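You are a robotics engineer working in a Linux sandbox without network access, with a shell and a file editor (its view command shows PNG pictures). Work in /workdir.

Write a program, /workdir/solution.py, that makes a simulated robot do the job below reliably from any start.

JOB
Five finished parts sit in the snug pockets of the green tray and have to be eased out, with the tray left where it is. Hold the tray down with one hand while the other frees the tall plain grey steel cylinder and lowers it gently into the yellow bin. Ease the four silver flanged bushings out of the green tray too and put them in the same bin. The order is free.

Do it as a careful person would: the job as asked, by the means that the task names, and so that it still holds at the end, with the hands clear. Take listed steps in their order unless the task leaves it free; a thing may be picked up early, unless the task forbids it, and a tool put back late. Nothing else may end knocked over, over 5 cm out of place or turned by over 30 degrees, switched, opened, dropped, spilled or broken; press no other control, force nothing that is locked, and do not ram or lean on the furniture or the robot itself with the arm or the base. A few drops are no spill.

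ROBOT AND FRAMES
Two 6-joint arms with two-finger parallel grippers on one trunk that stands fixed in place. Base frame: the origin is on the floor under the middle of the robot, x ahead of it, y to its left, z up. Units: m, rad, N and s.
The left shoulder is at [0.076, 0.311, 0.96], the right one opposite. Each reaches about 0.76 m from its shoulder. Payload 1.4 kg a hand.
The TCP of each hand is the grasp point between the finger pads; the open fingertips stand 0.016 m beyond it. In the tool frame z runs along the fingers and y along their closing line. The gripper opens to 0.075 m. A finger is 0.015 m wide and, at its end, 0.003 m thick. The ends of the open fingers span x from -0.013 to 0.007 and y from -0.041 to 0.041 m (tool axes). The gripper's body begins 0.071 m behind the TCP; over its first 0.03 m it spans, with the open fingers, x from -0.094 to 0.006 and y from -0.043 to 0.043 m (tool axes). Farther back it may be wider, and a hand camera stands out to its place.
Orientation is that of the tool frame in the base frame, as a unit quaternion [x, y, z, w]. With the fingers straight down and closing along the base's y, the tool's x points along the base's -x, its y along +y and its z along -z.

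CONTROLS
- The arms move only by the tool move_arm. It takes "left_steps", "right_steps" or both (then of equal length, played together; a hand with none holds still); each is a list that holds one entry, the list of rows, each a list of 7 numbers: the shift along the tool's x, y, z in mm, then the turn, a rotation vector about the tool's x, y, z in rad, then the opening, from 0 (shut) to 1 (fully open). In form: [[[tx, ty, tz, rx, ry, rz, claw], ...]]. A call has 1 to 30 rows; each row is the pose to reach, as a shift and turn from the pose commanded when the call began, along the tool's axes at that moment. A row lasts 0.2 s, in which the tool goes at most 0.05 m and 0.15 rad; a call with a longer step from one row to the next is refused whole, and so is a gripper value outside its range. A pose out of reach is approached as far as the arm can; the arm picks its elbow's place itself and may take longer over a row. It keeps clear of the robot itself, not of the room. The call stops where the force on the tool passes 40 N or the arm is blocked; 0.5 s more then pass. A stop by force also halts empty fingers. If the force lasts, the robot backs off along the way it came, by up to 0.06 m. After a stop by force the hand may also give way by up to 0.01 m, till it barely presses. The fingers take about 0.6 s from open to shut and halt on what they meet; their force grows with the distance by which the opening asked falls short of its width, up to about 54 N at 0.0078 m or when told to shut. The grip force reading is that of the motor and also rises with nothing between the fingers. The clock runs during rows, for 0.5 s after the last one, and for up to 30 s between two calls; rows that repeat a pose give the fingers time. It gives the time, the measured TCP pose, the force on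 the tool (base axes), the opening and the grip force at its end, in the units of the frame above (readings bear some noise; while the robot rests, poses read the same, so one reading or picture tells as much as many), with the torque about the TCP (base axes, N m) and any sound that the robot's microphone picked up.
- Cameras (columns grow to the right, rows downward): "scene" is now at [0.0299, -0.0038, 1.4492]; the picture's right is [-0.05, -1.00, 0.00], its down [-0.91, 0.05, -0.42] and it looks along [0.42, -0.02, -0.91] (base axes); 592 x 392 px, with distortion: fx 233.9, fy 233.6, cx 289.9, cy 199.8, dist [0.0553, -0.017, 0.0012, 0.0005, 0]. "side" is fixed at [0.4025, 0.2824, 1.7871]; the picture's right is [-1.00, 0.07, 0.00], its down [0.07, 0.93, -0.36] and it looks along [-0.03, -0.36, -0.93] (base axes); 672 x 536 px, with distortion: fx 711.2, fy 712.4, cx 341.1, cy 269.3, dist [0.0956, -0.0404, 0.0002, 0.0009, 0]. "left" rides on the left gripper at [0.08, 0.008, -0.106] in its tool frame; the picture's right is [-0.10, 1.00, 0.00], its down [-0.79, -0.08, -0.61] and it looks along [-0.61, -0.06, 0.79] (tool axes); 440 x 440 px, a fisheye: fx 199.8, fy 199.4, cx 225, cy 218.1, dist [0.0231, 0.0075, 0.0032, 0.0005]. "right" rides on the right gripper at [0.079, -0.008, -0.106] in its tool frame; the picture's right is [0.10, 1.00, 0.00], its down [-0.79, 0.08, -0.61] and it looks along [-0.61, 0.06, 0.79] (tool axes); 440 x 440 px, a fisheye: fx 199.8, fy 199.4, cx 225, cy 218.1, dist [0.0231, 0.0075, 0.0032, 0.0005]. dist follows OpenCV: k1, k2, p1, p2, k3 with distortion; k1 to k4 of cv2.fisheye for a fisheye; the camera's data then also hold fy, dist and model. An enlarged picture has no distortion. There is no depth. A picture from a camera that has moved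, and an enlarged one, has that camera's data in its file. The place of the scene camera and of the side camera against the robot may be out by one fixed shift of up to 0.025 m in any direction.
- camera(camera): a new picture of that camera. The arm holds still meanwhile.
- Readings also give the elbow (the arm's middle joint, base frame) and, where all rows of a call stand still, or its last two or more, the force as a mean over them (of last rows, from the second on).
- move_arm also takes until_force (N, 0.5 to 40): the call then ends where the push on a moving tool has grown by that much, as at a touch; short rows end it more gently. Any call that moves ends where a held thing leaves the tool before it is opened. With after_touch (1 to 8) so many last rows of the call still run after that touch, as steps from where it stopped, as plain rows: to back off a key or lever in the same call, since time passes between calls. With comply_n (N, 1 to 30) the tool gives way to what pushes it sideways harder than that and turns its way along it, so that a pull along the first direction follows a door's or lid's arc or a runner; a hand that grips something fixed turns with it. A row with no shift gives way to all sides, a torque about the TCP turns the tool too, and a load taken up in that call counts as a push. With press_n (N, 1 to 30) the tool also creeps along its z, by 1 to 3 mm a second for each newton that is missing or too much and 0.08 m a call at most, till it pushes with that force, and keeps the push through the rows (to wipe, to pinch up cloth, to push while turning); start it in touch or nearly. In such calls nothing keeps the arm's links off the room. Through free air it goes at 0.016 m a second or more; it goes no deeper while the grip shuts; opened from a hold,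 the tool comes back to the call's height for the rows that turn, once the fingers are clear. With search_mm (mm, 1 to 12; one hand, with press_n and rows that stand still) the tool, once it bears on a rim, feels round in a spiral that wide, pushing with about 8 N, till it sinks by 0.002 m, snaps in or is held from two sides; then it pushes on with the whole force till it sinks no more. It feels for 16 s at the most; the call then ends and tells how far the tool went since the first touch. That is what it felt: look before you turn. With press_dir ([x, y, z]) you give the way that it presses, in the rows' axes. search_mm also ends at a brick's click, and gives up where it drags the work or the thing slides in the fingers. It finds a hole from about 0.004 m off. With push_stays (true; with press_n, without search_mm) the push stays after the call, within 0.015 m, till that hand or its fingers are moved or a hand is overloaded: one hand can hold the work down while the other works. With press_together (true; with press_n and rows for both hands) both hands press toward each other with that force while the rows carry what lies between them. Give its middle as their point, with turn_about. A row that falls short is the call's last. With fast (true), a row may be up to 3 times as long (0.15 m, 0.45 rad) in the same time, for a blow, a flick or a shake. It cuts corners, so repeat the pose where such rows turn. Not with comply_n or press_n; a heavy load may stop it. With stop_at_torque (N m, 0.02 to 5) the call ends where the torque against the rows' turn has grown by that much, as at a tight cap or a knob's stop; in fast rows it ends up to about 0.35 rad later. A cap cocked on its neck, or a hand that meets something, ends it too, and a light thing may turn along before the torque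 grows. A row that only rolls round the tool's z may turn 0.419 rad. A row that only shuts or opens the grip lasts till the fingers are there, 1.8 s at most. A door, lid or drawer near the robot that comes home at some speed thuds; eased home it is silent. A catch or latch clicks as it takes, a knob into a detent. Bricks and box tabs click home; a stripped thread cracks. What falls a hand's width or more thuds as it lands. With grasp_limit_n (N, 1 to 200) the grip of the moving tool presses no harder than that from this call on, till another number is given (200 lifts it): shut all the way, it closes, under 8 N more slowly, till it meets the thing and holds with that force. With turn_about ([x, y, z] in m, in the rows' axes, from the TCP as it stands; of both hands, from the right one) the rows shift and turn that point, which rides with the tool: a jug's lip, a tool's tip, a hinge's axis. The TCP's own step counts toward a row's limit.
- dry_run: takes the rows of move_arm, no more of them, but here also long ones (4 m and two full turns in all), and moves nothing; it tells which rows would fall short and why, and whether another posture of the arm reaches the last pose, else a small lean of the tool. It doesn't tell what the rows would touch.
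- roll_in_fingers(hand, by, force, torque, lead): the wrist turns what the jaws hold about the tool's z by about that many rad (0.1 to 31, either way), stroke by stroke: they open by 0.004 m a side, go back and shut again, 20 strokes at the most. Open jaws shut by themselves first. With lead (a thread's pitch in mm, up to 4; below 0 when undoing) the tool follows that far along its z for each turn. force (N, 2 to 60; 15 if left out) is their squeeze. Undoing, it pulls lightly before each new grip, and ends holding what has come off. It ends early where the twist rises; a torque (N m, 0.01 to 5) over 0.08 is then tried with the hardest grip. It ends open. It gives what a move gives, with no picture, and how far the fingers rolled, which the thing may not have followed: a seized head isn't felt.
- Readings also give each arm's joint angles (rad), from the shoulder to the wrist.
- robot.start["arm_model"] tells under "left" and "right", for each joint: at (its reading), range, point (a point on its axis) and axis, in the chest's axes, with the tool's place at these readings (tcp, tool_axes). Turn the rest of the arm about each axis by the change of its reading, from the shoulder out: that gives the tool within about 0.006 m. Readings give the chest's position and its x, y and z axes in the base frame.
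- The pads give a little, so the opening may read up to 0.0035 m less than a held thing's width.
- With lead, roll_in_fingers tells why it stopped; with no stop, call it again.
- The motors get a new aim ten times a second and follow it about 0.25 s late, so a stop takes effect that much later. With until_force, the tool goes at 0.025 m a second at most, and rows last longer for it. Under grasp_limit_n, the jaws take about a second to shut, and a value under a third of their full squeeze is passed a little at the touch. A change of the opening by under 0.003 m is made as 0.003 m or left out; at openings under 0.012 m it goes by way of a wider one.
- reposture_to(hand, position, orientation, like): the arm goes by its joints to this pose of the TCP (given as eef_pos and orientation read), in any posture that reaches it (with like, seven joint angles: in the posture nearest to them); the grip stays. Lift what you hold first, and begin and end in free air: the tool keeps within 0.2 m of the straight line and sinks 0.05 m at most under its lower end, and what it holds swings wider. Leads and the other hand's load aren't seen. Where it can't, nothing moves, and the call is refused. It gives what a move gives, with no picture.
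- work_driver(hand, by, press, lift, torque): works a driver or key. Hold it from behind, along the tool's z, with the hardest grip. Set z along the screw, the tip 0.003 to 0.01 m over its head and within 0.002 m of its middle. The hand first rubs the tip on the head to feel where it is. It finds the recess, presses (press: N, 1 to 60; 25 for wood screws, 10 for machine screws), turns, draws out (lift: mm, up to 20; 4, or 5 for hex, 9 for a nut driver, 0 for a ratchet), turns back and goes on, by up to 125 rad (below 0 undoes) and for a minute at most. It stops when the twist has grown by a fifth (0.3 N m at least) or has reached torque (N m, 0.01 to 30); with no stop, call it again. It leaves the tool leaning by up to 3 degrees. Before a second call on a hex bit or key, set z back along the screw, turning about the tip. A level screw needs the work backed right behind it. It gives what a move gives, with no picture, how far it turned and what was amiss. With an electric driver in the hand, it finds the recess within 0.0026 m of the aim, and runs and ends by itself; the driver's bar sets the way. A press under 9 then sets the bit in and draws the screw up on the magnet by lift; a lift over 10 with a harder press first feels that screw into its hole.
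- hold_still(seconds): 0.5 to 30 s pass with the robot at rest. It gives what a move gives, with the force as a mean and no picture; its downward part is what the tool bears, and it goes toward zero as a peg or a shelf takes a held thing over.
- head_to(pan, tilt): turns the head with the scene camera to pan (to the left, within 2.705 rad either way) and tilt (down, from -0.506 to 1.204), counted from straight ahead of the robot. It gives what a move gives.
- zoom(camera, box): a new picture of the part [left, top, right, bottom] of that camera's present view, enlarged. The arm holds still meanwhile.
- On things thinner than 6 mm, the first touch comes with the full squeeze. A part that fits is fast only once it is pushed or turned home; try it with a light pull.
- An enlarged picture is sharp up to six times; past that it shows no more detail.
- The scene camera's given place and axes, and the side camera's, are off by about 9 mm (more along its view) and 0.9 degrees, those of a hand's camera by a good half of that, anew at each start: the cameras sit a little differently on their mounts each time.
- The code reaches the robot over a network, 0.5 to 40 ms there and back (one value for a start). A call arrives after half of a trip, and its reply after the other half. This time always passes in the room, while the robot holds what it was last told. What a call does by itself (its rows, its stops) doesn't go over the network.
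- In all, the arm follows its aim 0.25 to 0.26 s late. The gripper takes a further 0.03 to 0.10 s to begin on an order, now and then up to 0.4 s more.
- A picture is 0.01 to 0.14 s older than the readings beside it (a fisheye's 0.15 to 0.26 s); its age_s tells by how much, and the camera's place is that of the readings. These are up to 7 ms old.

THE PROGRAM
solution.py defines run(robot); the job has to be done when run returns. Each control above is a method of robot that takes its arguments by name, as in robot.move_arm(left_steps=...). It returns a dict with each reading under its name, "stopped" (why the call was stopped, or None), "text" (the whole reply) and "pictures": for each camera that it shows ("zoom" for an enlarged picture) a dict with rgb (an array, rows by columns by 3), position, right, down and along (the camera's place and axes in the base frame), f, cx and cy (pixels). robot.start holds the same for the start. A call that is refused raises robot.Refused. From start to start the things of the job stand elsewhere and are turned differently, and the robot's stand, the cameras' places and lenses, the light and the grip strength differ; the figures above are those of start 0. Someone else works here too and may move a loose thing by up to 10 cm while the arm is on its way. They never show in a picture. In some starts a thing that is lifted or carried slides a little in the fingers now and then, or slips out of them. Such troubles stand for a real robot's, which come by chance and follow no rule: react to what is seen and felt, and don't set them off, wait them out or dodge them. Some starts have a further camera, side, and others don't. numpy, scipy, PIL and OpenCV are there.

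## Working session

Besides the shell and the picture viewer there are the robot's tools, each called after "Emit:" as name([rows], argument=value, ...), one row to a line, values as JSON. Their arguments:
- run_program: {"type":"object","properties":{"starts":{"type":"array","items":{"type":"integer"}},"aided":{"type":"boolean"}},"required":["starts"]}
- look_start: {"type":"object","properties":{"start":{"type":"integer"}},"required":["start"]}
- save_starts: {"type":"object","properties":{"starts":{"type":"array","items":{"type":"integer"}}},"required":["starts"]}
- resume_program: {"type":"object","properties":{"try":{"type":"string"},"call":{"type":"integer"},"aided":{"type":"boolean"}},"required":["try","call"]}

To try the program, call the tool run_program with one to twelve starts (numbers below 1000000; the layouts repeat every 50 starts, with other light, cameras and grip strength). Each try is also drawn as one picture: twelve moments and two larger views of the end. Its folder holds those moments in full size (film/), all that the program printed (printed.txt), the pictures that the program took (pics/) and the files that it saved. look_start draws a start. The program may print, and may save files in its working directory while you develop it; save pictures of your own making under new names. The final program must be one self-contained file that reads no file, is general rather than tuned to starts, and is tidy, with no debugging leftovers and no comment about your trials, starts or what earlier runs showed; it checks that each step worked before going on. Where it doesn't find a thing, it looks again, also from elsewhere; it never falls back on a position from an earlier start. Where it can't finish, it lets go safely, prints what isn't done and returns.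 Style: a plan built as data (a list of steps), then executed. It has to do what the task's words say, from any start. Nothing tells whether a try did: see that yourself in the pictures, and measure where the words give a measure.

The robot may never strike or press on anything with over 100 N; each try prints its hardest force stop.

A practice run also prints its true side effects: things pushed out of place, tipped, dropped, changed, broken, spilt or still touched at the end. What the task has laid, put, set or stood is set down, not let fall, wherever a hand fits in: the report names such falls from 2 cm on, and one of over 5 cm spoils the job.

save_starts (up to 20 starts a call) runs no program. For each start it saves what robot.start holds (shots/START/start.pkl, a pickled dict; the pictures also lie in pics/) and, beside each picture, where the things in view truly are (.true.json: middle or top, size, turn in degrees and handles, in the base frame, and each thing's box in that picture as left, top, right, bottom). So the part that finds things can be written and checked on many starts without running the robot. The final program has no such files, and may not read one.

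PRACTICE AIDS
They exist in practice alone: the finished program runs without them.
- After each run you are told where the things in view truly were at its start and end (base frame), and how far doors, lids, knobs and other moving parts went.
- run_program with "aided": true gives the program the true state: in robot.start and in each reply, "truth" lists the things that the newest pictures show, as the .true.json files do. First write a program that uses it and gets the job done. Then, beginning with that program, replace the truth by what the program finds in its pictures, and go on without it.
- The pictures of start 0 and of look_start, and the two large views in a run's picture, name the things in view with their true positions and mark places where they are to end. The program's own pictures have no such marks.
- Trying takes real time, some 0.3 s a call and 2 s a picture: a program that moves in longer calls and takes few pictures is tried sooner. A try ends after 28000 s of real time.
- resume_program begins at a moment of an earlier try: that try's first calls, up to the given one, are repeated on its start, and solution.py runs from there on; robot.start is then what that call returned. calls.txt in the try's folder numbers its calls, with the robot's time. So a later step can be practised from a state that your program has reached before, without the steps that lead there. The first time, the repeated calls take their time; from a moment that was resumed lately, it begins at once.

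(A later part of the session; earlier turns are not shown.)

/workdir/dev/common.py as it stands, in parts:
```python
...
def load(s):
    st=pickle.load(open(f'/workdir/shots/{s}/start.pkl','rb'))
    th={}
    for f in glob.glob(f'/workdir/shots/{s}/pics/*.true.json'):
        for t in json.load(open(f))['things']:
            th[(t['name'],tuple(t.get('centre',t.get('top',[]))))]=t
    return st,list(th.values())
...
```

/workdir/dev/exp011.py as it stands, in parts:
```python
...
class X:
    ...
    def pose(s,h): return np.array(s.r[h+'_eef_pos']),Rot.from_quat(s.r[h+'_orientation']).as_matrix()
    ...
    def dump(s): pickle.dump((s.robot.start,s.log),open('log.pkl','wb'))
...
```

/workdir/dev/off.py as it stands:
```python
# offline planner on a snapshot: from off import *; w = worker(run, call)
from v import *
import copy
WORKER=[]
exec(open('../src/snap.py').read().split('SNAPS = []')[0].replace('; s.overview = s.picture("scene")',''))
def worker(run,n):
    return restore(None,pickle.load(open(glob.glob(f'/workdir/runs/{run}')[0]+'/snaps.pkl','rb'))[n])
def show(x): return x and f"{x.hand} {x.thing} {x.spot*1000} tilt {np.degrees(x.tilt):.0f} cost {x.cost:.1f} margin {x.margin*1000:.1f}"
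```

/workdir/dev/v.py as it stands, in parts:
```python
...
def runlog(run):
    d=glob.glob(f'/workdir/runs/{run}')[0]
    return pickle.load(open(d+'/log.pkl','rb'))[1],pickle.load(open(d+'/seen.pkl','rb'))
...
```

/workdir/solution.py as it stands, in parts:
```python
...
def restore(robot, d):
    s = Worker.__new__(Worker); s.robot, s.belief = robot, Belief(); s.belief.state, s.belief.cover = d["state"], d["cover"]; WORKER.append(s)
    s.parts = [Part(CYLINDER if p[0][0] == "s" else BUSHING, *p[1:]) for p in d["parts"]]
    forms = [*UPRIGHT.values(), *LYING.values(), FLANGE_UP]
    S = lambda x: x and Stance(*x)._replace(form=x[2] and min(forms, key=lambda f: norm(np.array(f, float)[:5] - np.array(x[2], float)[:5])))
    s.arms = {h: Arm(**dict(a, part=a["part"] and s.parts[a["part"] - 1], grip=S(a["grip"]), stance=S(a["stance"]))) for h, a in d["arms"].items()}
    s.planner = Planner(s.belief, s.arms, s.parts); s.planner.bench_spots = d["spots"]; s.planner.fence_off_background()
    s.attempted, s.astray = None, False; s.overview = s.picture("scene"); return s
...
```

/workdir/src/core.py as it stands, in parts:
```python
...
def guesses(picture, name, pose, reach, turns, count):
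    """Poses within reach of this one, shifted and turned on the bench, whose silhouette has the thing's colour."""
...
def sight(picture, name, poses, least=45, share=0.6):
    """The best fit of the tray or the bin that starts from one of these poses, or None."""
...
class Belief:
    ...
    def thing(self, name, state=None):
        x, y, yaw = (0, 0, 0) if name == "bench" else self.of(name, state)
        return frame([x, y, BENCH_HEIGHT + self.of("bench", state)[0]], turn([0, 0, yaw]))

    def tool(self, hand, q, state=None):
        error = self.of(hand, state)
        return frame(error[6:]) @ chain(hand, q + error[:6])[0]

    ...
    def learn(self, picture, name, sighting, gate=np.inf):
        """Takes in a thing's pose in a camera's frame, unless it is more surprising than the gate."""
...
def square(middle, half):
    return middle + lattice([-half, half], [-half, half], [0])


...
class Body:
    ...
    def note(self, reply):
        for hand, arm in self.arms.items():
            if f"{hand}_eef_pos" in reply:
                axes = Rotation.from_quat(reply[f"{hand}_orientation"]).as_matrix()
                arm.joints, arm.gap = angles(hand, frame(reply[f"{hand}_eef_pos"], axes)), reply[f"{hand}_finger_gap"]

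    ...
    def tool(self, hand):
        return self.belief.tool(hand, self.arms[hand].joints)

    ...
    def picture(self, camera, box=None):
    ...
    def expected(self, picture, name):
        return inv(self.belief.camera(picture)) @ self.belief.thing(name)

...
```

Emit:
run_program(starts=[213,215,217,218,220,222,224,227,228,229,230,231])

```text
start 213: the program ran to its end; ended at 765 s after 348 calls; force stops 0; side effects: none; picture: runs/033_start213/film.png
truly, at the start (base frame, m): pocket tray middle [0.52, 0.237, 0.723], turned -90.0 degrees; steel blank middle [0.495, 0.161, 0.749], turned -90.0 degrees; parts bin middle [0.461, -0.146, 0.777], turned -17.0 degrees; flanged bushing middle [0.495, 0.262, 0.732], turned -90.0 degrees; flanged bushing middle [0.545, 0.262, 0.732], turned -90.0 degrees; flanged bushing middle [0.545, 0.212, 0.732], turned -90.0 degrees; flanged bushing middle [0.545, 0.313, 0.732], turned -90.0 degrees; bench scale tare button middle [0.639, -0.315, 0.734], slid to -0.0 (shut 0.0, open 0.002); bench scale middle [0.725, -0.26, 0.724], turned -90.0 degrees
truly, at the end (base frame, m): pocket tray middle [0.519, 0.238, 0.723], turned -90.0 degrees; steel blank middle [0.566, -0.046, 0.749], turned -55.0 degrees; parts bin middle [0.522, -0.098, 0.777], turned -18.0 degrees; flanged bushing middle [0.504, -0.163, 0.732], turned -135.0 degrees; flanged bushing middle [0.538, -0.192, 0.732], turned -156.0 degrees; flanged bushing middle [0.555, -0.137, 0.732], turned -120.0 degrees; flanged bushing middle [0.499, -0.113, 0.732], turned 4.0 degrees
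truly, parts that move: bench scale tare button slides from 0 (shut) to 2 (open) mm: -0 at the start, -0 to -0 on the way, -0 at the end; gauge lifting lever turns from 0 (shut) to 60 (open) degrees: 0 at the start, 0 to 0 on the way, 0 at the end; gauge power button slides from 0 (shut) to 3 (open) mm: -0 at the start, -0 to -0 on the way, -0 at the end; gauge plunger slides from 0 (shut) to 21 (open) mm: -0 at the start, -0 to -0 on the way, -0 at the end
put part 2 of 5 into the bin: the flanged bushing slipped out of the left hand
All five parts are in the bin.

start 215: the program ran to its end; ended at 551 s after 267 calls; force stops 0; side effects: none; picture: runs/033_start215/film.png
truly, at the start (base frame, m): pocket tray middle [0.52, 0.052, 0.723], turned -90.0 degrees; steel blank middle [0.495, -0.024, 0.749], turned -90.0 degrees; parts bin middle [0.502, -0.359, 0.777], turned -171.0 degrees; flanged bushing middle [0.495, 0.077, 0.732], turned -90.0 degrees; flanged bushing middle [0.545, 0.077, 0.732], turned -90.0 degrees; flanged bushing middle [0.545, 0.027, 0.732], turned -90.0 degrees; flanged bushing middle [0.545, 0.128, 0.732], turned -90.0 degrees
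truly, at the end (base frame, m): pocket tray middle [0.519, 0.053, 0.723], turned -90.0 degrees; steel blank middle [0.516, -0.438, 0.749], turned 87.0 degrees; parts bin middle [0.502, -0.359, 0.777], turned -171.0 degrees; flanged bushing middle [0.511, -0.276, 0.732], turned -112.0 degrees; flanged bushing middle [0.517, -0.324, 0.732], turned 127.0 degrees; flanged bushing middle [0.484, -0.39, 0.732], turned -125.0 degrees; flanged bushing middle [0.455, -0.316, 0.732], turned -121.0 degrees
truly, parts that move: bench scale tare button slides from 0 (shut) to 2 (open) mm: -0 at the start, -0 to -0 on the way, -0 at the end; gauge lifting lever turns from 0 (shut) to 60 (open) degrees: 0 at the start, 0 to 0 on the way, 0 at the end; gauge power button slides from 0 (shut) to 3 (open) mm: -0 at the start, -0 to -0 on the way, -0 at the end; gauge plunger slides from 0 (shut) to 21 (open) mm: -0 at the start, -0 to -0 on the way, -0 at the end
All five parts are in the bin.

start 217: the program ran to its end; ended at 456 s after 215 calls; force stops 0; side effects: none; picture: runs/033_start217/film.png
truly, at the start (base frame, m): pocket tray middle [0.52, 0.0, 0.723], turned -90.0 degrees; steel blank middle [0.495, -0.076, 0.749], turned -90.0 degrees; parts bin middle [0.462, -0.439, 0.777], turned -90.0 degrees; flanged bushing middle [0.495, 0.025, 0.732], turned -90.0 degrees; flanged bushing middle [0.545, 0.025, 0.732], turned -90.0 degrees; flanged bushing middle [0.545, -0.025, 0.732], turned -90.0 degrees; flanged bushing middle [0.545, 0.076, 0.732], turned -90.0 degrees
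truly, at the end (base frame, m): pocket tray middle [0.519, -0.001, 0.723], turned -90.0 degrees; steel blank middle [0.38, -0.439, 0.749], turned -97.0 degrees; parts bin middle [0.462, -0.439, 0.777], turned -90.0 degrees; flanged bushing middle [0.544, -0.44, 0.732], turned -162.0 degrees; flanged bushing middle [0.45, -0.439, 0.732], turned 177.0 degrees; flanged bushing middle [0.474, -0.4, 0.732], turned 151.0 degrees; flanged bushing middle [0.499, -0.46, 0.732], turned -138.0 degrees
truly, parts that move: bench scale tare button slides from 0 (shut) to 2 (open) mm: -0 at the start, -0 to -0 on the way, -0 at the end; gauge lifting lever turns from 0 (shut) to 60 (open) degrees: 0 at the start, 0 to 0 on the way, 0 at the end; gauge power button slides from 0 (shut) to 3 (open) mm: -0 at the start, -0 to -0 on the way, -0 at the end; gauge plunger slides from 0 (shut) to 21 (open) mm: -0 at the start, -0 to -0 on the way, -0 at the end
All five parts are in the bin.

start 218: the program ran to its end; ended at 537 s after 257 calls; force stops 0; side effects: none; picture: runs/033_start218/film.png
truly, at the start (base frame, m): pocket tray middle [0.52, 0.163, 0.723], turned -90.0 degrees; steel blank middle [0.495, 0.087, 0.749], turned -90.0 degrees; parts bin middle [0.477, -0.215, 0.777], turned 170.0 degrees; flanged bushing middle [0.495, 0.188, 0.732], turned -90.0 degrees; flanged bushing middle [0.545, 0.188, 0.732], turned -90.0 degrees; flanged bushing middle [0.545, 0.138, 0.732], turned -90.0 degrees; flanged bushing middle [0.545, 0.239, 0.732], turned -90.0 degrees; bench scale tare button middle [0.639, -0.315, 0.734], slid to -0.0 (shut 0.0, open 0.002); bench scale middle [0.725, -0.26, 0.724], turned -90.0 degrees
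truly, at the end (base frame, m): pocket tray middle [0.519, 0.163, 0.723], turned -90.0 degrees; steel blank middle [0.477, -0.245, 0.749], turned -171.0 degrees; parts bin middle [0.477, -0.215, 0.777], turned 170.0 degrees; flanged bushing middle [0.521, -0.205, 0.732], turned -130.0 degrees; flanged bushing middle [0.529, -0.159, 0.732], turned -77.0 degrees; flanged bushing middle [0.494, -0.132, 0.732], turned -67.0 degrees; flanged bushing middle [0.484, -0.18, 0.732], turned -137.0 degrees
truly, parts that move: bench scale tare button slides from 0 (shut) to 2 (open) mm: -0 at the start, -0 to -0 on the way, -0 at the end; gauge lifting lever turns from 0 (shut) to 60 (open) degrees: 0 at the start, 0 to 0 on the way, 0 at the end; gauge plunger slides from 0 (shut) to 21 (open) mm: -0 at the start, -0 to -0 on the way, -0 at the end; gauge power button slides from 0 (shut) to 3 (open) mm: -0 at the start, -0 to -0 on the way, -0 at the end
All five parts are in the bin.

start 220: the program ran to its end; ended at 599 s after 269 calls; force stops 0; side effects: none; picture: runs/033_start220/film.png
truly, at the start (base frame, m): pocket tray middle [0.486, 0.08, 0.723], turned -90.0 degrees; steel blank middle [0.461, 0.004, 0.749], turned -90.0 degrees; parts bin middle [0.453, -0.302, 0.777], turned -31.0 degrees; flanged bushing middle [0.461, 0.105, 0.732], turned -90.0 degrees; flanged bushing middle [0.511, 0.105, 0.732], turned -90.0 degrees; flanged bushing middle [0.511, 0.055, 0.732], turned -90.0 degrees; flanged bushing middle [0.511, 0.156, 0.732], turned -90.0 degrees
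truly, at the end (base frame, m): pocket tray middle [0.488, 0.081, 0.723], turned -88.0 degrees; steel blank middle [0.428, -0.356, 0.749], turned -112.0 degrees; parts bin middle [0.478, -0.346, 0.777], turned -31.0 degrees; flanged bushing middle [0.524, -0.278, 0.732], turned -116.0 degrees; flanged bushing middle [0.517, -0.326, 0.732], turned -125.0 degrees; flanged bushing middle [0.463, -0.301, 0.732], turned -145.0 degrees; flanged bushing middle [0.465, -0.412, 0.732], turned -77.0 degrees
truly, parts that move: bench scale tare button slides from 0 (shut) to 2 (open) mm: -0 at the start, -0 to -0 on the way, -0 at the end; gauge lifting lever turns from 0 (shut) to 60 (open) degrees: 0 at the start, 0 to 0 on the way, 0 at the end; gauge power button slides from 0 (shut) to 3 (open) mm: -0 at the start, -0 to -0 on the way, -0 at the end; gauge plunger slides from 0 (shut) to 21 (open) mm: -0 at the start, -0 to -0 on the way, -0 at the end
put part 1 of 5 into the bin: the bin has been moved
put part 1 of 5 into the bin: the steel cylinder slipped out of the right hand
All five parts are in the bin.

start 222: the program ran to its end; ended at 574 s after 287 calls; force stops 0; side effects: none; picture: runs/033_start222/film.png
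truly, at the start (base frame, m): pocket tray middle [0.57, 0.119, 0.723], turned -90.0 degrees; steel blank middle [0.545, 0.043, 0.749], turned -90.0 degrees; parts bin middle [0.467, -0.292, 0.777], turned 6.0 degrees; flanged bushing middle [0.545, 0.144, 0.732], turned -90.0 degrees; flanged bushing middle [0.595, 0.144, 0.732], turned -90.0 degrees; flanged bushing middle [0.595, 0.094, 0.732], turned -90.0 degrees; flanged bushing middle [0.595, 0.195, 0.732], turned -90.0 degrees
truly, at the end (base frame, m): pocket tray middle [0.568, 0.121, 0.723], turned -90.0 degrees; steel blank middle [0.484, -0.231, 0.749], turned -120.0 degrees; parts bin middle [0.467, -0.292, 0.777], turned 6.0 degrees; flanged bushing middle [0.47, -0.323, 0.732], turned -71.0 degrees; flanged bushing middle [0.478, -0.375, 0.732], turned 162.0 degrees; flanged bushing middle [0.517, -0.337, 0.732], turned 140.0 degrees; flanged bushing middle [0.429, -0.3, 0.732], turned -97.0 degrees
truly, parts that move: bench scale tare button slides from 0 (shut) to 2 (open) mm: -0 at the start, -0 to -0 on the way, -0 at the end; gauge power button slides from 0 (shut) to 3 (open) mm: -0 at the start, -0 to -0 on the way, -0 at the end; gauge lifting lever turns from 0 (shut) to 60 (open) degrees: 0 at the start, 0 to 0 on the way, 0 at the end; gauge plunger slides from 0 (shut) to 21 (open) mm: -0 at the start, -0 to -0 on the way, -0 at the end
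All five parts are in the bin.

start 224: the program ran to its end; ended at 489 s after 228 calls; force stops 0; side effects: none; picture: runs/033_start224/film.png
truly, at the start (base frame, m): pocket tray middle [0.47, 0.011, 0.723], turned -90.0 degrees; steel blank middle [0.445, -0.065, 0.749], turned -90.0 degrees; parts bin middle [0.414, -0.368, 0.777], turned 140.0 degrees; flanged bushing middle [0.445, 0.036, 0.732], turned -90.0 degrees; flanged bushing middle [0.495, 0.036, 0.732], turned -90.0 degrees; flanged bushing middle [0.495, -0.014, 0.732], turned -90.0 degrees; flanged bushing middle [0.495, 0.087, 0.732], turned -90.0 degrees; reject tray middle [0.607, 0.351, 0.735], turned -90.0 degrees
truly, at the end (base frame, m): pocket tray middle [0.471, 0.011, 0.723], turned -90.0 degrees; steel blank middle [0.372, -0.415, 0.749], turned -2.0 degrees; parts bin middle [0.414, -0.368, 0.777], turned 140.0 degrees; flanged bushing middle [0.457, -0.351, 0.732], turned -158.0 degrees; flanged bushing middle [0.474, -0.303, 0.732], turned -148.0 degrees; flanged bushing middle [0.42, -0.306, 0.732], turned -174.0 degrees; flanged bushing middle [0.404, -0.357, 0.732], turned 168.0 degrees
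truly, parts that move: bench scale tare button slides from 0 (shut) to 2 (open) mm: -0 at the start, -0 to -0 on the way, -0 at the end; gauge lifting lever turns from 0 (shut) to 60 (open) degrees: 0 at the start, 0 to 0 on the way, 0 at the end; gauge power button slides from 0 (shut) to 3 (open) mm: -0 at the start, -0 to -0 on the way, -0 at the end; gauge plunger slides from 0 (shut) to 21 (open) mm: -0 at the start, -0 to -0 on the way, -0 at the end
All five parts are in the bin.

start 227: the program ran to its end; ended at 922 s after 458 calls; force stops 0; side effects: none; picture: runs/033_start227/film.png
truly, at the start (base frame, m): pocket tray middle [0.57, 0.184, 0.723], turned -90.0 degrees; steel blank middle [0.545, 0.108, 0.749], turned -90.0 degrees; parts bin middle [0.488, -0.208, 0.777], turned 13.0 degrees; flanged bushing middle [0.545, 0.209, 0.732], turned -90.0 degrees; flanged bushing middle [0.595, 0.209, 0.732], turned -90.0 degrees; flanged bushing middle [0.595, 0.159, 0.732], turned -90.0 degrees; flanged bushing middle [0.595, 0.26, 0.732], turned -90.0 degrees; bench scale tare button middle [0.689, -0.315, 0.734], slid to -0.0 (shut 0.0, open 0.002); bench scale middle [0.775, -0.26, 0.724], turned -90.0 degrees
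truly, at the end (base frame, m): pocket tray middle [0.568, 0.183, 0.723], turned -90.0 degrees; steel blank middle [0.499, -0.143, 0.749], turned -70.0 degrees; parts bin middle [0.488, -0.208, 0.777], turned 13.0 degrees; flanged bushing middle [0.473, -0.215, 0.732], turned 148.0 degrees; flanged bushing middle [0.509, -0.29, 0.732], turned 126.0 degrees; flanged bushing middle [0.516, -0.238, 0.732], turned -60.0 degrees; flanged bushing middle [0.465, -0.267, 0.732], turned -137.0 degrees
truly, parts that move: bench scale tare button slides from 0 (shut) to 2 (open) mm: -0 at the start, -0 to -0 on the way, -0 at the end; gauge lifting lever turns from 0 (shut) to 60 (open) degrees: 0 at the start, 0 to 0 on the way, 0 at the end; gauge power button slides from 0 (shut) to 3 (open) mm: -0 at the start, -0 to -0 on the way, -0 at the end; gauge plunger slides from 0 (shut) to 21 (open) mm: -0 at the start, -0 to -0 on the way, -0 at the end
put part 1 of 5 into the bin: the steel cylinder slipped out of the right hand
All five parts are in the bin.

start 228: the program ran to its end; ended at 554 s after 247 calls; force stops 0; side effects: none; picture: runs/033_start228/film.png
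truly, at the start (base frame, m): pocket tray middle [0.436, 0.08, 0.723], turned -90.0 degrees; steel blank middle [0.411, 0.004, 0.749], turned -90.0 degrees; parts bin middle [0.403, -0.246, 0.777], turned -41.0 degrees; flanged bushing middle [0.411, 0.105, 0.732], turned -90.0 degrees; flanged bushing middle [0.461, 0.105, 0.732], turned -90.0 degrees; flanged bushing middle [0.461, 0.055, 0.732], turned -90.0 degrees; flanged bushing middle [0.461, 0.156, 0.732], turned -90.0 degrees
truly, at the end (base frame, m): pocket tray middle [0.436, 0.08, 0.723], turned -90.0 degrees; steel blank middle [0.499, -0.157, 0.749], turned -111.0 degrees; parts bin middle [0.459, -0.204, 0.777], turned -41.0 degrees; flanged bushing middle [0.417, -0.252, 0.732], turned -139.0 degrees; flanged bushing middle [0.466, -0.227, 0.732], turned -147.0 degrees; flanged bushing middle [0.402, -0.204, 0.732], turned -168.0 degrees; flanged bushing middle [0.508, -0.151, 0.792], turned -87.0 degrees
truly, parts that move: bench scale tare button slides from 0 (shut) to 2 (open) mm: -0 at the start, -0 to -0 on the way, -0 at the end; gauge lifting lever turns from 0 (shut) to 60 (open) degrees: 0 at the start, 0 to 0 on the way, 0 at the end; gauge power button slides from 0 (shut) to 3 (open) mm: -0 at the start, -0 to -0 on the way, -0 at the end; gauge plunger slides from 0 (shut) to 21 (open) mm: -0 at the start, -0 to -0 on the way, -0 at the end
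put part 1 of 5 into the bin: the bin has been moved
All five parts are in the bin.

start 229: the program ran to its end; ended at 581 s after 264 calls; force stops 0; side effects: none; picture: runs/033_start229/film.png
truly, at the start (base frame, m): pocket tray middle [0.411, 0.13, 0.723], turned -90.0 degrees; steel blank middle [0.386, 0.054, 0.749], turned -90.0 degrees; parts bin middle [0.406, -0.124, 0.777], turned 99.0 degrees; flanged bushing middle [0.386, 0.155, 0.732], turned -90.0 degrees; flanged bushing middle [0.436, 0.155, 0.732], turned -90.0 degrees; flanged bushing middle [0.436, 0.105, 0.732], turned -90.0 degrees; flanged bushing middle [0.436, 0.206, 0.732], turned -90.0 degrees; bench scale tare button middle [0.589, -0.315, 0.734], slid to -0.0 (shut 0.0, open 0.002); bench scale middle [0.675, -0.26, 0.724], turned -90.0 degrees; gauge lifting lever middle [0.835, -0.293, 0.9], turned to 0.0 degrees (shut 0.0, open 60.0); marker pen middle [0.691, -0.01, 0.724], turned -82.0 degrees
truly, at the end (base frame, m): pocket tray middle [0.409, 0.128, 0.723], turned -90.0 degrees; steel blank middle [0.39, -0.166, 0.749], turned 20.0 degrees; parts bin middle [0.406, -0.124, 0.777], turned 99.0 degrees; flanged bushing middle [0.375, -0.11, 0.732], turned -116.0 degrees; flanged bushing middle [0.447, -0.14, 0.732], turned -26.0 degrees; flanged bushing middle [0.501, -0.15, 0.732], turned -169.0 degrees; flanged bushing middle [0.452, -0.096, 0.732], turned 163.0 degrees
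truly, parts that move: bench scale tare button slides from 0 (shut) to 2 (open) mm: -0 at the start, -0 to -0 on the way, -0 at the end; gauge lifting lever turns from 0 (shut) to 60 (open) degrees: 0 at the start, 0 to 0 on the way, 0 at the end; gauge power button slides from 0 (shut) to 3 (open) mm: -0 at the start, -0 to -0 on the way, -0 at the end; gauge plunger slides from 0 (shut) to 21 (open) mm: -0 at the start, -0 to -0 on the way, -0 at the end
All five parts are in the bin.

start 230: the program ran to its end; ended at 807 s after 359 calls; force stops 0; side effects: none; picture: runs/033_start230/film.png
truly, at the start (base frame, m): pocket tray middle [0.52, 0.181, 0.723], turned -90.0 degrees; steel blank middle [0.495, 0.105, 0.749], turned -90.0 degrees; parts bin middle [0.46, -0.164, 0.777], turned -101.0 degrees; flanged bushing middle [0.495, 0.206, 0.732], turned -90.0 degrees; flanged bushing middle [0.545, 0.206, 0.732], turned -90.0 degrees; flanged bushing middle [0.545, 0.156, 0.732], turned -90.0 degrees; flanged bushing middle [0.545, 0.257, 0.732], turned -90.0 degrees; bench scale middle [0.725, -0.31, 0.724], turned -90.0 degrees
truly, at the end (base frame, m): pocket tray middle [0.52, 0.182, 0.723], turned -90.0 degrees; steel blank middle [0.504, -0.173, 0.749], turned 177.0 degrees; parts bin middle [0.46, -0.164, 0.777], turned -101.0 degrees; flanged bushing middle [0.377, -0.168, 0.732], turned -96.0 degrees; flanged bushing middle [0.463, -0.145, 0.732], turned -51.0 degrees; flanged bushing middle [0.423, -0.114, 0.732], turned -156.0 degrees; flanged bushing middle [0.423, -0.177, 0.732], turned -61.0 degrees
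truly, parts that move: bench scale tare button slides from 0 (shut) to 2 (open) mm: -0 at the start, -0 to -0 on the way, -0 at the end; gauge lifting lever turns from 0 (shut) to 60 (open) degrees: 0 at the start, 0 to 0 on the way, 0 at the end; gauge power button slides from 0 (shut) to 3 (open) mm: -0 at the start, -0 to -0 on the way, -0 at the end; gauge plunger slides from 0 (shut) to 21 (open) mm: -0 at the start, -0 to -0 on the way, -0 at the end
put part 3 of 5 into the bin: the flanged bushing slipped out of the left hand
put part 3 of 5 into the bin: the flanged bushing slipped out of the left hand
All five parts are in the bin.

start 231: the program ran to its end; ended at 496 s after 230 calls; force stops 0; side effects: none; picture: runs/033_start231/film.png
truly, at the start (base frame, m): pocket tray middle [0.443, 0.08, 0.723], turned -90.0 degrees; steel blank middle [0.418, 0.004, 0.749], turned -90.0 degrees; parts bin middle [0.471, -0.274, 0.777], turned -31.0 degrees; flanged bushing middle [0.418, 0.105, 0.732], turned -90.0 degrees; flanged bushing middle [0.468, 0.105, 0.732], turned -90.0 degrees; flanged bushing middle [0.468, 0.055, 0.732], turned -90.0 degrees; flanged bushing middle [0.468, 0.156, 0.732], turned -90.0 degrees
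truly, at the end (base frame, m): pocket tray middle [0.441, 0.081, 0.723], turned -90.0 degrees; steel blank middle [0.422, -0.283, 0.749], turned -91.0 degrees; parts bin middle [0.471, -0.274, 0.777], turned -31.0 degrees; flanged bushing middle [0.457, -0.339, 0.732], turned -131.0 degrees; flanged bushing middle [0.492, -0.21, 0.732], turned -136.0 degrees; flanged bushing middle [0.544, -0.241, 0.732], turned -148.0 degrees; flanged bushing middle [0.482, -0.263, 0.732], turned -79.0 degrees
truly, parts that move: bench scale tare button slides from 0 (shut) to 2 (open) mm: -0 at the start, -0 to -0 on the way, -0 at the end; gauge power button slides from 0 (shut) to 3 (open) mm: -0 at the start, -0 to -0 on the way, -0 at the end; gauge lifting lever turns from 0 (shut) to 60 (open) degrees: 0 at the start, 0 to 0 on the way, 0 at the end; gauge plunger slides from 0 (shut) to 21 (open) mm: -0 at the start, -0 to -0 on the way, -0 at the end
All five parts are in the bin.
```

```bash
cd /workdir/dev; grep -n "FOUND\|SETBACK\|ROUTE\|PUT\|!!" ../runs/033_start228/dbg.txt | cut -c1-260; tail -32 ../runs/033_start228/dbg.txt | cut -c1-200
```

```text
15: 27 ROUTE steel cylinder tray | left tray [75.8 25.2  4. ] tilt 25 side 0 cost 2.3 | right tray [-75.8  25.2   4. ] tilt 0 side 0 cost 0.7 | right bin [-41.  -35.1   4. ] tilt 0 side 0 cost 2.7 9.5s
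27: 41 SETBACK the bin has been moved
30: 43 ROUTE steel cylinder tray | left tray [75.8 25.2  4. ] tilt 25 side 0 cost 0.8 | right tray [-75.8  25.2   4. ] tilt 40 side 0 cost 1.1 | right bin [ 0.  62.7  4. ] tilt 40 side 0 cost 2.6 8.8s
62: 77 PUT steel cylinder right bin [ 0.  62.7  4. ] tilt 40 lean 0 cost 2.5 margin 7.1 believed [-1.6 62.3 34. ]
65: 78 ROUTE flanged bushing tray | left tray [75.8 25.2  4. ] tilt 35 side -25 cost 3.1 | right tray [-25.2 -25.2   4. ] tilt 20 side 0 cost 2.0 | right bin [-41.  -35.1   4. ] tilt 20 side 0 cost 1.2 17.0s
109:126 PUT flanged bushing right bin [-41.  -35.1   4. ] tilt 20 lean 10 cost 1.2 margin 5.4 believed [-42.3 -38.4  17. ]
112:127 ROUTE flanged bushing tray | left tray [75.8 25.2  4. ] tilt 35 side -25 cost 0.6 | right tray [ 25.2 -25.2   4. ] tilt 48 side 0 cost 3.8 | right bin [ 20.5 -18.8   4. ] tilt 48 side -10 cost 2.3 15.5s
151:164 PUT flanged bushing right bin [ 20.5 -18.8   4. ] tilt 48 lean 13 cost 2.3 margin 14.5 believed [ 22.6 -15.2  17. ]
154:165 ROUTE flanged bushing tray | left tray [75.8 25.2  4. ] tilt 35 side -25 cost 1.0 | right tray [25.2 25.2  4. ] tilt 48 side 0 cost 3.0 | right bin [  0.  -67.7   4. ] tilt 48 side 0 cost 2.5 16.7s
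183:195 PUT flanged bushing right bin [  0.  -67.7   4. ] tilt 48 lean 18 cost 2.6 margin 8.4 believed [  0.7 -67.3  17. ]
186:196 ROUTE flanged bushing tray | left tray [75.8 25.2  4. ] tilt 52 side -45 cost 5.5 | right tray [ 75.8 -25.2   4. ] tilt 40 side 0 cost 2.0 | right bin [-20.5  13.8   4. ] tilt 40 side 10 cost 2.2 8.7s
230:241 PUT flanged bushing right bin [-20.5  13.8   4. ] tilt 40 lean 14 cost 2.2 margin 4.6 believed [ 0.4 50.2 17. ]
214    learn left tray True 161 0.96 news [-1.9 -0.2  2. ] left [-0.2 -0.1  0. ] thing [-0.3  0.2 -0.1]
214    NOT SEEN left bin
215    learn right tray True 100 0.93 news [0.  0.1 0. ] left [0.  0.1 0. ] thing [ 0.  0. -0.]
216   slide right z 96.8 err [ 0.3  0.6 -1. ] defl [-0. -6.  9. -4.  0. -1.] F [-3.5, -3.1, 0.5] gap 0.0368
217   slide right z 54.8 err [-0.5 -0.8  1.6] defl [-0.  4.  1. -9.  1. -1.] F [-4.6, -4.7, 0.4] gap 0.0368
218    learn right tray True 99 0.87 news [0.9 1.4 0.1] left [ 0.1  0.1 -0. ] thing [ 0.3 -0.2 -0. ]
219   slide right z 31.8 err [-0.7  0.2  1.1] defl [-1.  6. -9.  6. -0. -1.] F [-6.0, -4.8, 1.1] gap 0.0368
221   slide right z 96.8 err [-1.4 -1.5 -6.9] defl [  0. -17.  -8.  -9.  -1.   1.] F [2.5, 2.8, -1.7] gap 0.0269
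222    learn scene tray True 99 0.85 news [-9.2 -4.2  3.6] left [-9.  -4.   3.6] thing [-0.1  0.2 -0. ]
222    NOT SEEN scene bin
223    learn right tray True 116 0.93 news [-0.2 -0.2 -0.6] left [ 0.   0.  -0.1] thing [-0. -0. -0.]
223    NOT SEEN right bin
224    learn left tray True 170 0.94 news [-0.2 -0.8 -0.1] left [-0.1 -0.5 -0.1] thing [-0.1  0.   0. ]
224    NOT SEEN left bin
226  travel right t 503.4 err [-0.6 -0.2 -2.7] gap 0.0269
227    learn scene tray True 169 0.87 news [-3.5  8.3 -6.2] left [-3.1  8.1 -6. ] thing [-0.   0.1  0. ]
227    learn scene bin True 157 0.90 news [14.4  3.2  9.8] left [14.2  3.2  9.6] thing [-0. -0. -0.]
228    learn right bin True 66 0.96 news [1.1 3.6 3.5] left [0.5 2.3 0.1] thing [ 0.1  0.  -0.1]
229   slide right z 182.2 err [ 1.1 -0.3 -1.1] defl [ -0. -13.   5.  -7.   9.   4.] F [0.8, 0.4, -0.2] gap 0.0269
230   slide right z 117.2 err [-1.6  0.5 -1.5] defl [ -2.  -9.  -0. -10.   7.  -1.] F [-0.6, 0.2, -1.1] gap 0.0269
231    learn right bin True 56 0.81 news [ -0.1 -18.7  -0.6] left [ 1.  -1.3  0.2] thing [ 0.2 -0.5 -0.1]
232   slide right z 117.2 err [-1.  -0.3 -0.7] defl [  0.  -8.  -0. -10.   6.   3.] F [-2.3, 0.1, -1.0] gap 0.0269
233   slide right z 65.2 err [17.3  6.8 30. ] defl [  3.  44.  25.  -2. -27.  -2.] F [-4.2, -1.1, 8.5] gap 0.0269
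234    NOT SEEN right bin
235   slide right z 65.2 err [18.1  7.8 30. ] defl [  1.  44.  24.   5. -27.  -4.] F [2.0, -1.1, 8.4] gap 0.0269
236   slide right z 51.2 err [27.7 11.9 42.4] defl [  2.  64.  29.  25. -45.  -7.] F [-5.0, -0.9, 12.3] gap 0.0269
238   slide right z 41.2 err [39.2 13.  51. ] defl [  4.  72.  40.  48. -47.  -7.] F [-6.8, -1.6, 12.5] gap 0.0269
241   slide right z 182.2 err [-0.4  0.1 -2.7] defl [-1. -3. -6.  7.  0.  0.] F [8.5, 0.4, 0.2] gap 0.037
241 PUT flanged bushing right bin [-20.5  13.8   4. ] tilt 40 lean 14 cost 2.2 margin 4.6 believed [ 0.4 50.2 17. ]
242  travel right t 540.6 err [ 1.7  0.2 -1.4] gap 0.037
245   slide left z 81.9 err [-1.4 -1.2 -0.6] defl [ 4. -2. -6. 10. -2.  2.] F [-1.3, 0.0, 0.1] gap 0.0
247  travel left t 553.5 err [ 0.6 -0.1  0.3] gap 0.0
```

View /workdir/runs/033_start228/film.png

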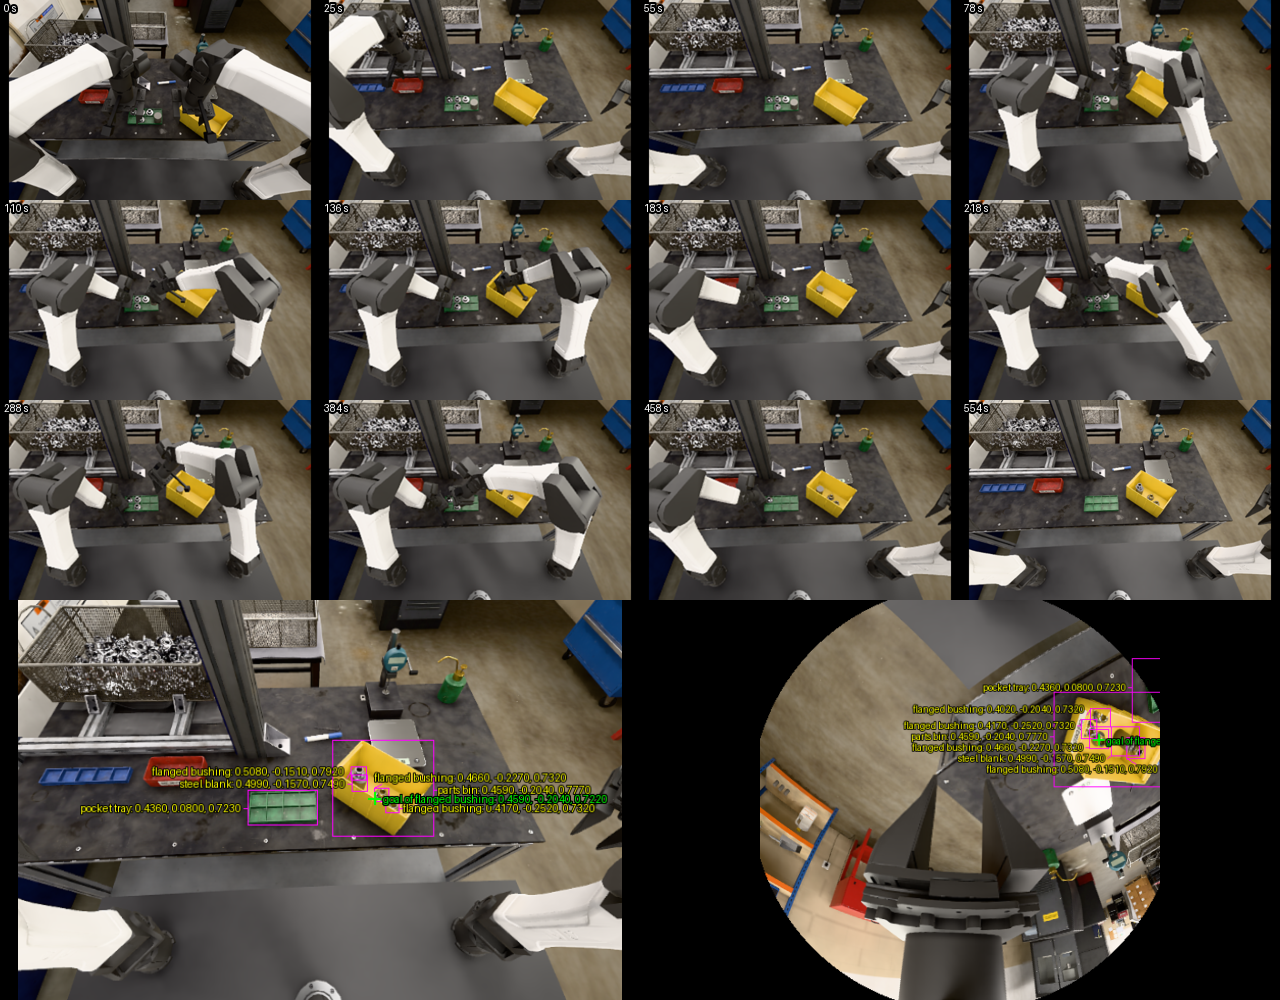

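```bash
cd /workdir/dev; python v.py 033_start228 "call in (228,231,234)" 3; for r in ../runs/033*; do echo $r $(grep "learn \(left\|right\)" $r/dbg.txt | python -c "
import sys,re
for l in sys.stdin:
    n=[float(x) for x in re.search(r'news \[(.*?)\]',l).group(1).split()]
    if int(l.split()[0])>30 and max(map(abs,n))>7.5: print(l.split()[0],l.split()[3],l.split()[4][0],n,end=';')
"); done; echo;  for r in ../runs/033* ../runs/029* ../runs/026*; do echo $r $(grep " slide " $r/dbg.txt | python -c "
import sys,re
for l in sys.stdin:
    n=[float(x) for x in re.search(r'err \[(.*?)\]',l).group(1).split()]
    if n[2]>6.5 or max(map(abs,n[:2]))>7: print(l.split()[0],l.split()[4],n,end=';')
"); done
```

```text
../runs/033_start213
../runs/033_start215
../runs/033_start217
../runs/033_start218 241 bin T [2.2, -7.7, -6.0];
../runs/033_start220
../runs/033_start222
../runs/033_start224
../runs/033_start227
../runs/033_start228 151 bin T [-7.9, 1.0, 0.2];231 bin T [-0.1, -18.7, -0.6];
../runs/033_start229
../runs/033_start230
../runs/033_start231 217 bin F [-4.5, -22.7, 0.4];

../runs/033_start213 47 114.9 [-0.2, 3.2, 7.8];71 43.6 [3.5, 1.8, 7.6];
../runs/033_start215 231 20.4 [1.1, -0.9, 6.8];
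../runs/033_start217
../runs/033_start218 70 43.4 [2.7, -0.1, 7.1];103 29.2 [1.7, 1.1, 6.7];
../runs/033_start220 215 30.7 [4.2, 0.4, 6.6];259 29.2 [3.1, -1.0, 7.2];
../runs/033_start222 282 28.4 [-0.6, -0.0, 6.7];
../runs/033_start224 218 28.5 [1.1, -1.7, 6.7];
../runs/033_start227 169 20.4 [0.9, -0.3, 7.2];287 32.5 [2.9, 0.4, 7.0];419 20.4 [1.9, -0.8, 7.4];
../runs/033_start228 233 65.2 [17.3, 6.8, 30.0];235 65.2 [18.1, 7.8, 30.0];236 51.2 [27.7, 11.9, 42.4];238 41.2 [39.2, 13.0, 51.0];
../runs/033_start229 67 46.0 [4.9, 3.6, 6.6];
../runs/033_start230 353 32.2 [2.7, -0.8, 7.2];
../runs/033_start231
../runs/029_start54
../runs/029_start56 164 33.2 [2.4, 0.1, 7.1];
../runs/029_start60 76 41.9 [2.3, 0.8, 6.7];
../runs/029_start66 53 50.8 [0.9, 1.2, 6.7];88 29.9 [1.3, 1.5, 6.7];103 40.1 [3.8, 1.8, 6.9];156 29.3 [2.2, -1.1, 7.8];183 29.9 [1.9, 2.4, 8.5];
../runs/029_start69
../runs/029_start76 121 53.9 [2.8, 2.2, 6.8];
../runs/026_start33 264 27.0 [3.0, -2.3, 6.9];
../runs/026_start34 73 44.9 [1.1, 3.1, 7.4];122 24.4 [0.9, -0.3, 7.3];
../runs/026_start38 124 52.9 [1.5, 1.0, 7.3];147 30.8 [4.9, -1.0, 7.0];264 20.4 [3.2, -1.5, 7.1];
../runs/026_start42
../runs/026_start44 75 44.1 [5.6, 2.7, 7.5];271 28.4 [-0.0, -0.7, 6.7];
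../runs/026_start62
```

View /workdir/view/a.png

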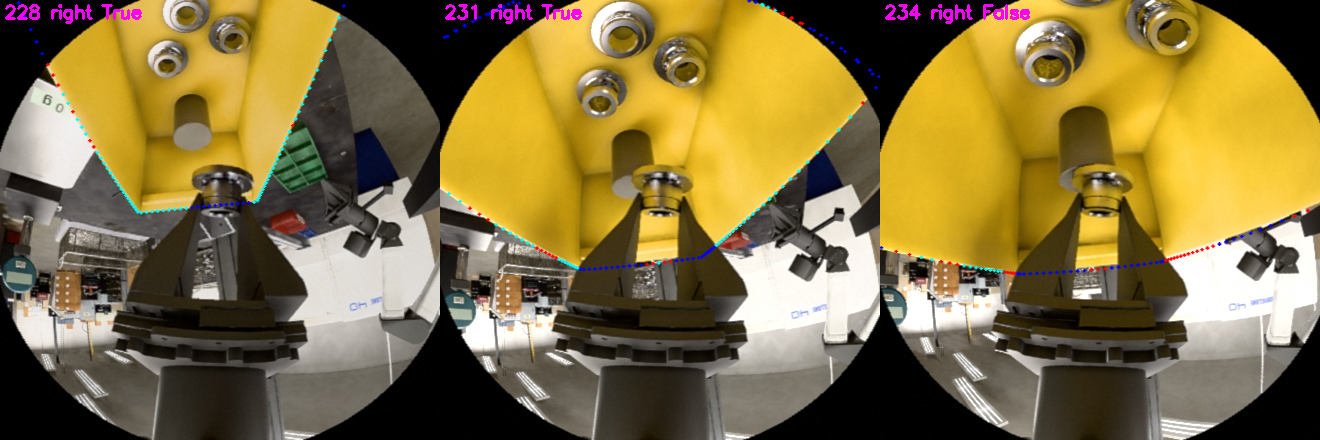

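```bash
cd /workdir/dev; cat > t11.py <<'EOF'
# hand looks replayed from the snapshots: surprise and pinning of each sighting
from off import *
cv2.setNumThreads(1)
import scipy.optimize
FITS=[]
_ls=least_squares
def least_squares(*a,**k):
    global LAST; LAST=_ls(*a,**k); return LAST
_fe=fit_edges; JAC={}
def fit_edges(*a,**k):
    s=_fe(*a,**k); JAC[s.pose.tobytes()]=LAST.jac[:-6]; return s
def trimmed(J,k):
    J=J.copy()
    for _ in range(k): J[((J@inv(J.T@J+25*np.eye(6)))*J).sum(1).argmax()]=0
    return inv(J.T@J+25*np.eye(6))+np.diag(np.square([0.0003]*3+[0.002]*3))
out=[]
for run in sys.argv[2:]:
    calls,seen=runlog(run); snaps=pickle.load(open(f'/workdir/runs/{run}/snaps.pkl','rb'))
    for e in seen:
        n=e['call']; c,_,k,r=calls[n-1]
        if k['camera']=='scene' or not e['ok'] or e['name']!='bin': continue
        w=restore(None,copy.deepcopy(snaps[n-1])); w.call=lambda *a,**kk:(w.note(r),r)[1]
        p=w.picture(k['camera']); ex=w.expected(p,e['name'])
        s=sight(p,e['name'],[ex]+guesses(p,e['name'],ex,0.03,np.radians([-5,0,5]),1),least=20,share=.72)
        if not s: continue
        row=[run[-3:],n,bool(w.arms[k['camera']].stance),bool(w.arms[k['camera']].part),int(s.matched)]
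        for kk in (0,3,6):
            s2=s._replace(cover=trimmed(JAC[s.pose.tobytes()],kk)); b=copy.deepcopy(w.belief)
            m=next((g for g in (5,10,15,20,30,45,60,999) if copy.deepcopy(b).learn(p,e['name'],s2,gate=g)),9999)
            t=lambda:(inv(b.thing('bin'))@b.tool(p.camera,p.joints))[:3,3]
            t0=t(); b.learn(p,e['name'],s2)
            row+=[m,round(1000*np.linalg.eigvalsh(inv(s2.cover)[:2,:2])[0]**-.5,1),round(1000*norm(t()-t0),1)]
        out.append(row)
pickle.dump(out,open(sys.argv[1],'wb'))
EOF
export OMP_NUM_THREADS=1 OPENBLAS_NUM_THREADS=1; timeout 560 python t11.py /tmp/r1.pkl 033_start{228,218,213,215,217,220} & timeout 560 python t11.py /tmp/r2.pkl 033_start{231,222,224,227,229,230}; wait; python -c "
import pickle,numpy as np,collections
R=pickle.load(open('/tmp/r1.pkl','rb'))+pickle.load(open('/tmp/r2.pkl','rb'))
print(len(R))
for st in (0,1):
  for i in (5,8,11): print(st,sorted(collections.Counter(r[i] for r in R if r[2]==st).items()),'unpinned',sum(r[i+1]>2 for r in R if r[2]==st))
for r in R:
  if r[1]>30 and (r[5]>20 or r[7]>5.5 or r[12]>2): print(*r)
"
```

```text
Traceback (most recent call last):
  File "/workdir/dev/t11.py", line 28, in <module>
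    s2=s._replace(cover=trimmed(JAC[s.pose.tobytes()],kk)); b=copy.deepcopy(w.belief)
                                ~~~^^^^^^^^^^^^^^^^^^
KeyError: b'\xaa9I\x90\xb1g\xdd?\xa5t\xf7\x99\nK\xec?\xed\xf7\\hq\xaa\xb5?\xba\xc0\x88\xf8\x8c9b\xbf\xdf\xe4\x9bS\xe4\xc7\xb7?\x07C\x8c(\x97@\xc2\xbf\xfc#6\x06\x7f\x88\xef?\x1f>-?\x06\xc6\xc4\xbf\xa1\x19\xb0Y>D\xec?\x19\xd1O\xaf\x12y\xdc\xbf\xfd\xbe\x04*-\xe6\xc2\xbf\xddBY\x91Q\xe2\xd6?\x00\x00\x00\x00\x00\x00\x00\x00\x00\x00\x00\x00\x00\x00\x00\x00\x00\x00\x00\x00\x00\x00\x00\x00\x00\x00\x00\x00\x00\x00\xf0?'
Traceback (most recent call last):
  File "/workdir/dev/t11.py", line 28, in <module>
    s2=s._replace(cover=trimmed(JAC[s.pose.tobytes()],kk)); b=copy.deepcopy(w.belief)
                                ~~~^^^^^^^^^^^^^^^^^^
KeyError: b'Oi!\x15\x82\xa4\xd7?6**\x13W\xa9\xed?W\t\xba<\xbf\xe1\xb0?\x98"\x13\x0b\x99p\x83\xbf<\x0e\xd7\x81\x94E\xd6?\x07\xf4/`\xe2\x15\xca\xbf\x1b\xd3\xafnPH\xed?-%/\xc0\x9f\xac\xc1\xbf_{\xdb2\x96\x92\xeb?D\x94\x0cb\x86*\xd4\xbf\xcc1W\xe2_v\xd9\xbf\xb2b\x9d\xc1V\xbe\xd3?\x00\x00\x00\x00\x00\x00\x00\x00\x00\x00\x00\x00\x00\x00\x00\x00\x00\x00\x00\x00\x00\x00\x00\x00\x00\x00\x00\x00\x00\x00\xf0?'
Traceback (most recent call last):
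  File "<string>", line 3, in <module>
    R=pickle.load(open('/tmp/r1.pkl','rb'))+pickle.load(open('/tmp/r2.pkl','rb'))
                  ~~~~^^^^^^^^^^^^^^^^^^^^
FileNotFoundError: [Errno 2] No such file or directory: '/tmp/r1.pkl'
```

```bash
cd /workdir/dev; sed -i 's/^out=\[\]$/import v as V_; V_.fit_edges=fit_edges; V_.least_squares=least_squares\nout=[]/' t11.py
cat > r11.py <<'EOF'
import pickle,numpy as np,collections
R=pickle.load(open('/tmp/r1.pkl','rb'))+pickle.load(open('/tmp/r2.pkl','rb'))
print(len(R))
for st in (0,1):
  for i in (5,8,11): print(st,sorted(collections.Counter(r[i] for r in R if r[2]==st).items()),'unpinned',sum(r[i+1]>2 for r in R if r[2]==st))
for r in R:
  if r[1]>30 and (r[5]>20 or r[7]>5.5 or r[12]>2): print(*r)
EOF
export OMP_NUM_THREADS=1 OPENBLAS_NUM_THREADS=1; timeout 560 python t11.py /tmp/r1.pkl 033_start{228,218,213,215,217,220} & timeout 560 python t11.py /tmp/r2.pkl 033_start{231,222,224,227,229,230}; wait; python r11.py
```

```text
179
0 [(5, 85), (10, 10), (15, 1), (20, 1), (999, 1)] unpinned 0
0 [(5, 85), (10, 10), (15, 1), (20, 1), (999, 1)] unpinned 5
0 [(5, 86), (10, 9), (15, 1), (20, 1), (999, 1)] unpinned 13
1 [(5, 69), (10, 9), (15, 1), (30, 1), (60, 1)] unpinned 0
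1 [(5, 71), (10, 8), (30, 1), (60, 1)] unpinned 1
1 [(5, 72), (10, 7), (30, 1), (60, 1)] unpinned 2
228 61 False True 52 5 1.5 1.7 5 1.8 1.8 5 2.2 1.7
228 99 False False 25 5 1.1 1.4 5 1.4 1.5 5 3.2 1.6
228 109 False True 24 5 1.0 0.9 5 1.7 0.9 5 12.3 0.7
228 148 False True 75 10 0.8 6.0 10 0.8 6.0 5 2.7 3.7
228 151 True True 61 15 0.7 5.7 10 0.9 4.0 10 1.0 3.8
228 154 True True 44 30 0.6 7.8 30 0.6 7.8 30 0.6 7.9
228 228 False True 66 5 1.8 3.7 5 2.2 3.6 5 3.0 3.5
228 231 True True 56 60 0.5 17.4 60 0.5 17.4 60 0.6 16.9
218 58 False True 140 5 0.5 6.1 5 0.5 6.1 5 0.5 6.0
218 145 False True 88 10 0.7 9.0 10 0.7 9.0 10 0.8 9.0
218 193 False True 115 5 0.5 5.8 5 0.5 5.8 5 0.5 5.8
218 241 False True 128 10 0.4 10.0 10 0.4 10.0 10 0.4 10.0
213 115 False True 73 5 1.0 7.3 5 1.0 7.2 5 1.0 7.2
213 199 False True 69 5 0.8 6.8 5 0.8 6.8 5 0.8 6.8
213 249 False True 76 5 1.1 6.5 5 1.1 6.5 5 1.1 6.5
215 59 False True 47 5 0.6 5.9 5 0.6 5.9 5 0.7 5.9
215 140 False True 74 5 0.7 5.7 5 0.7 5.7 5 0.7 5.7
217 194 False True 66 5 1.8 3.7 5 2.3 4.2 5 2.8 4.4
231 212 False True 61 5 1.6 5.5 5 2.0 5.4 5 2.7 5.2
224 166 True True 41 5 1.6 0.7 5 1.7 0.6 5 3.1 0.4
227 72 False False 27 5 1.1 3.7 5 1.4 3.7 5 2.4 3.3
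227 213 False False 35 5 1.5 1.1 5 2.3 1.1 5 3.7 1.1
227 298 False False 26 5 1.8 2.1 5 1.8 1.8 5 2.2 0.9
227 365 True True 30 10 1.9 2.2 10 2.3 2.0 10 2.8 1.6
227 380 False False 38 5 1.4 2.2 5 1.9 2.2 5 3.4 2.0
230 54 False True 61 5 1.8 2.1 5 2.2 2.0 5 3.0 2.0
230 243 False True 119 5 0.5 6.0 5 0.5 6.0 5 0.5 6.0
230 291 False True 71 5 1.0 6.2 5 4.5 6.3 5 5.7 6.3
230 343 False True 126 5 0.4 9.1 5 0.4 9.1 5 0.4 9.1
```

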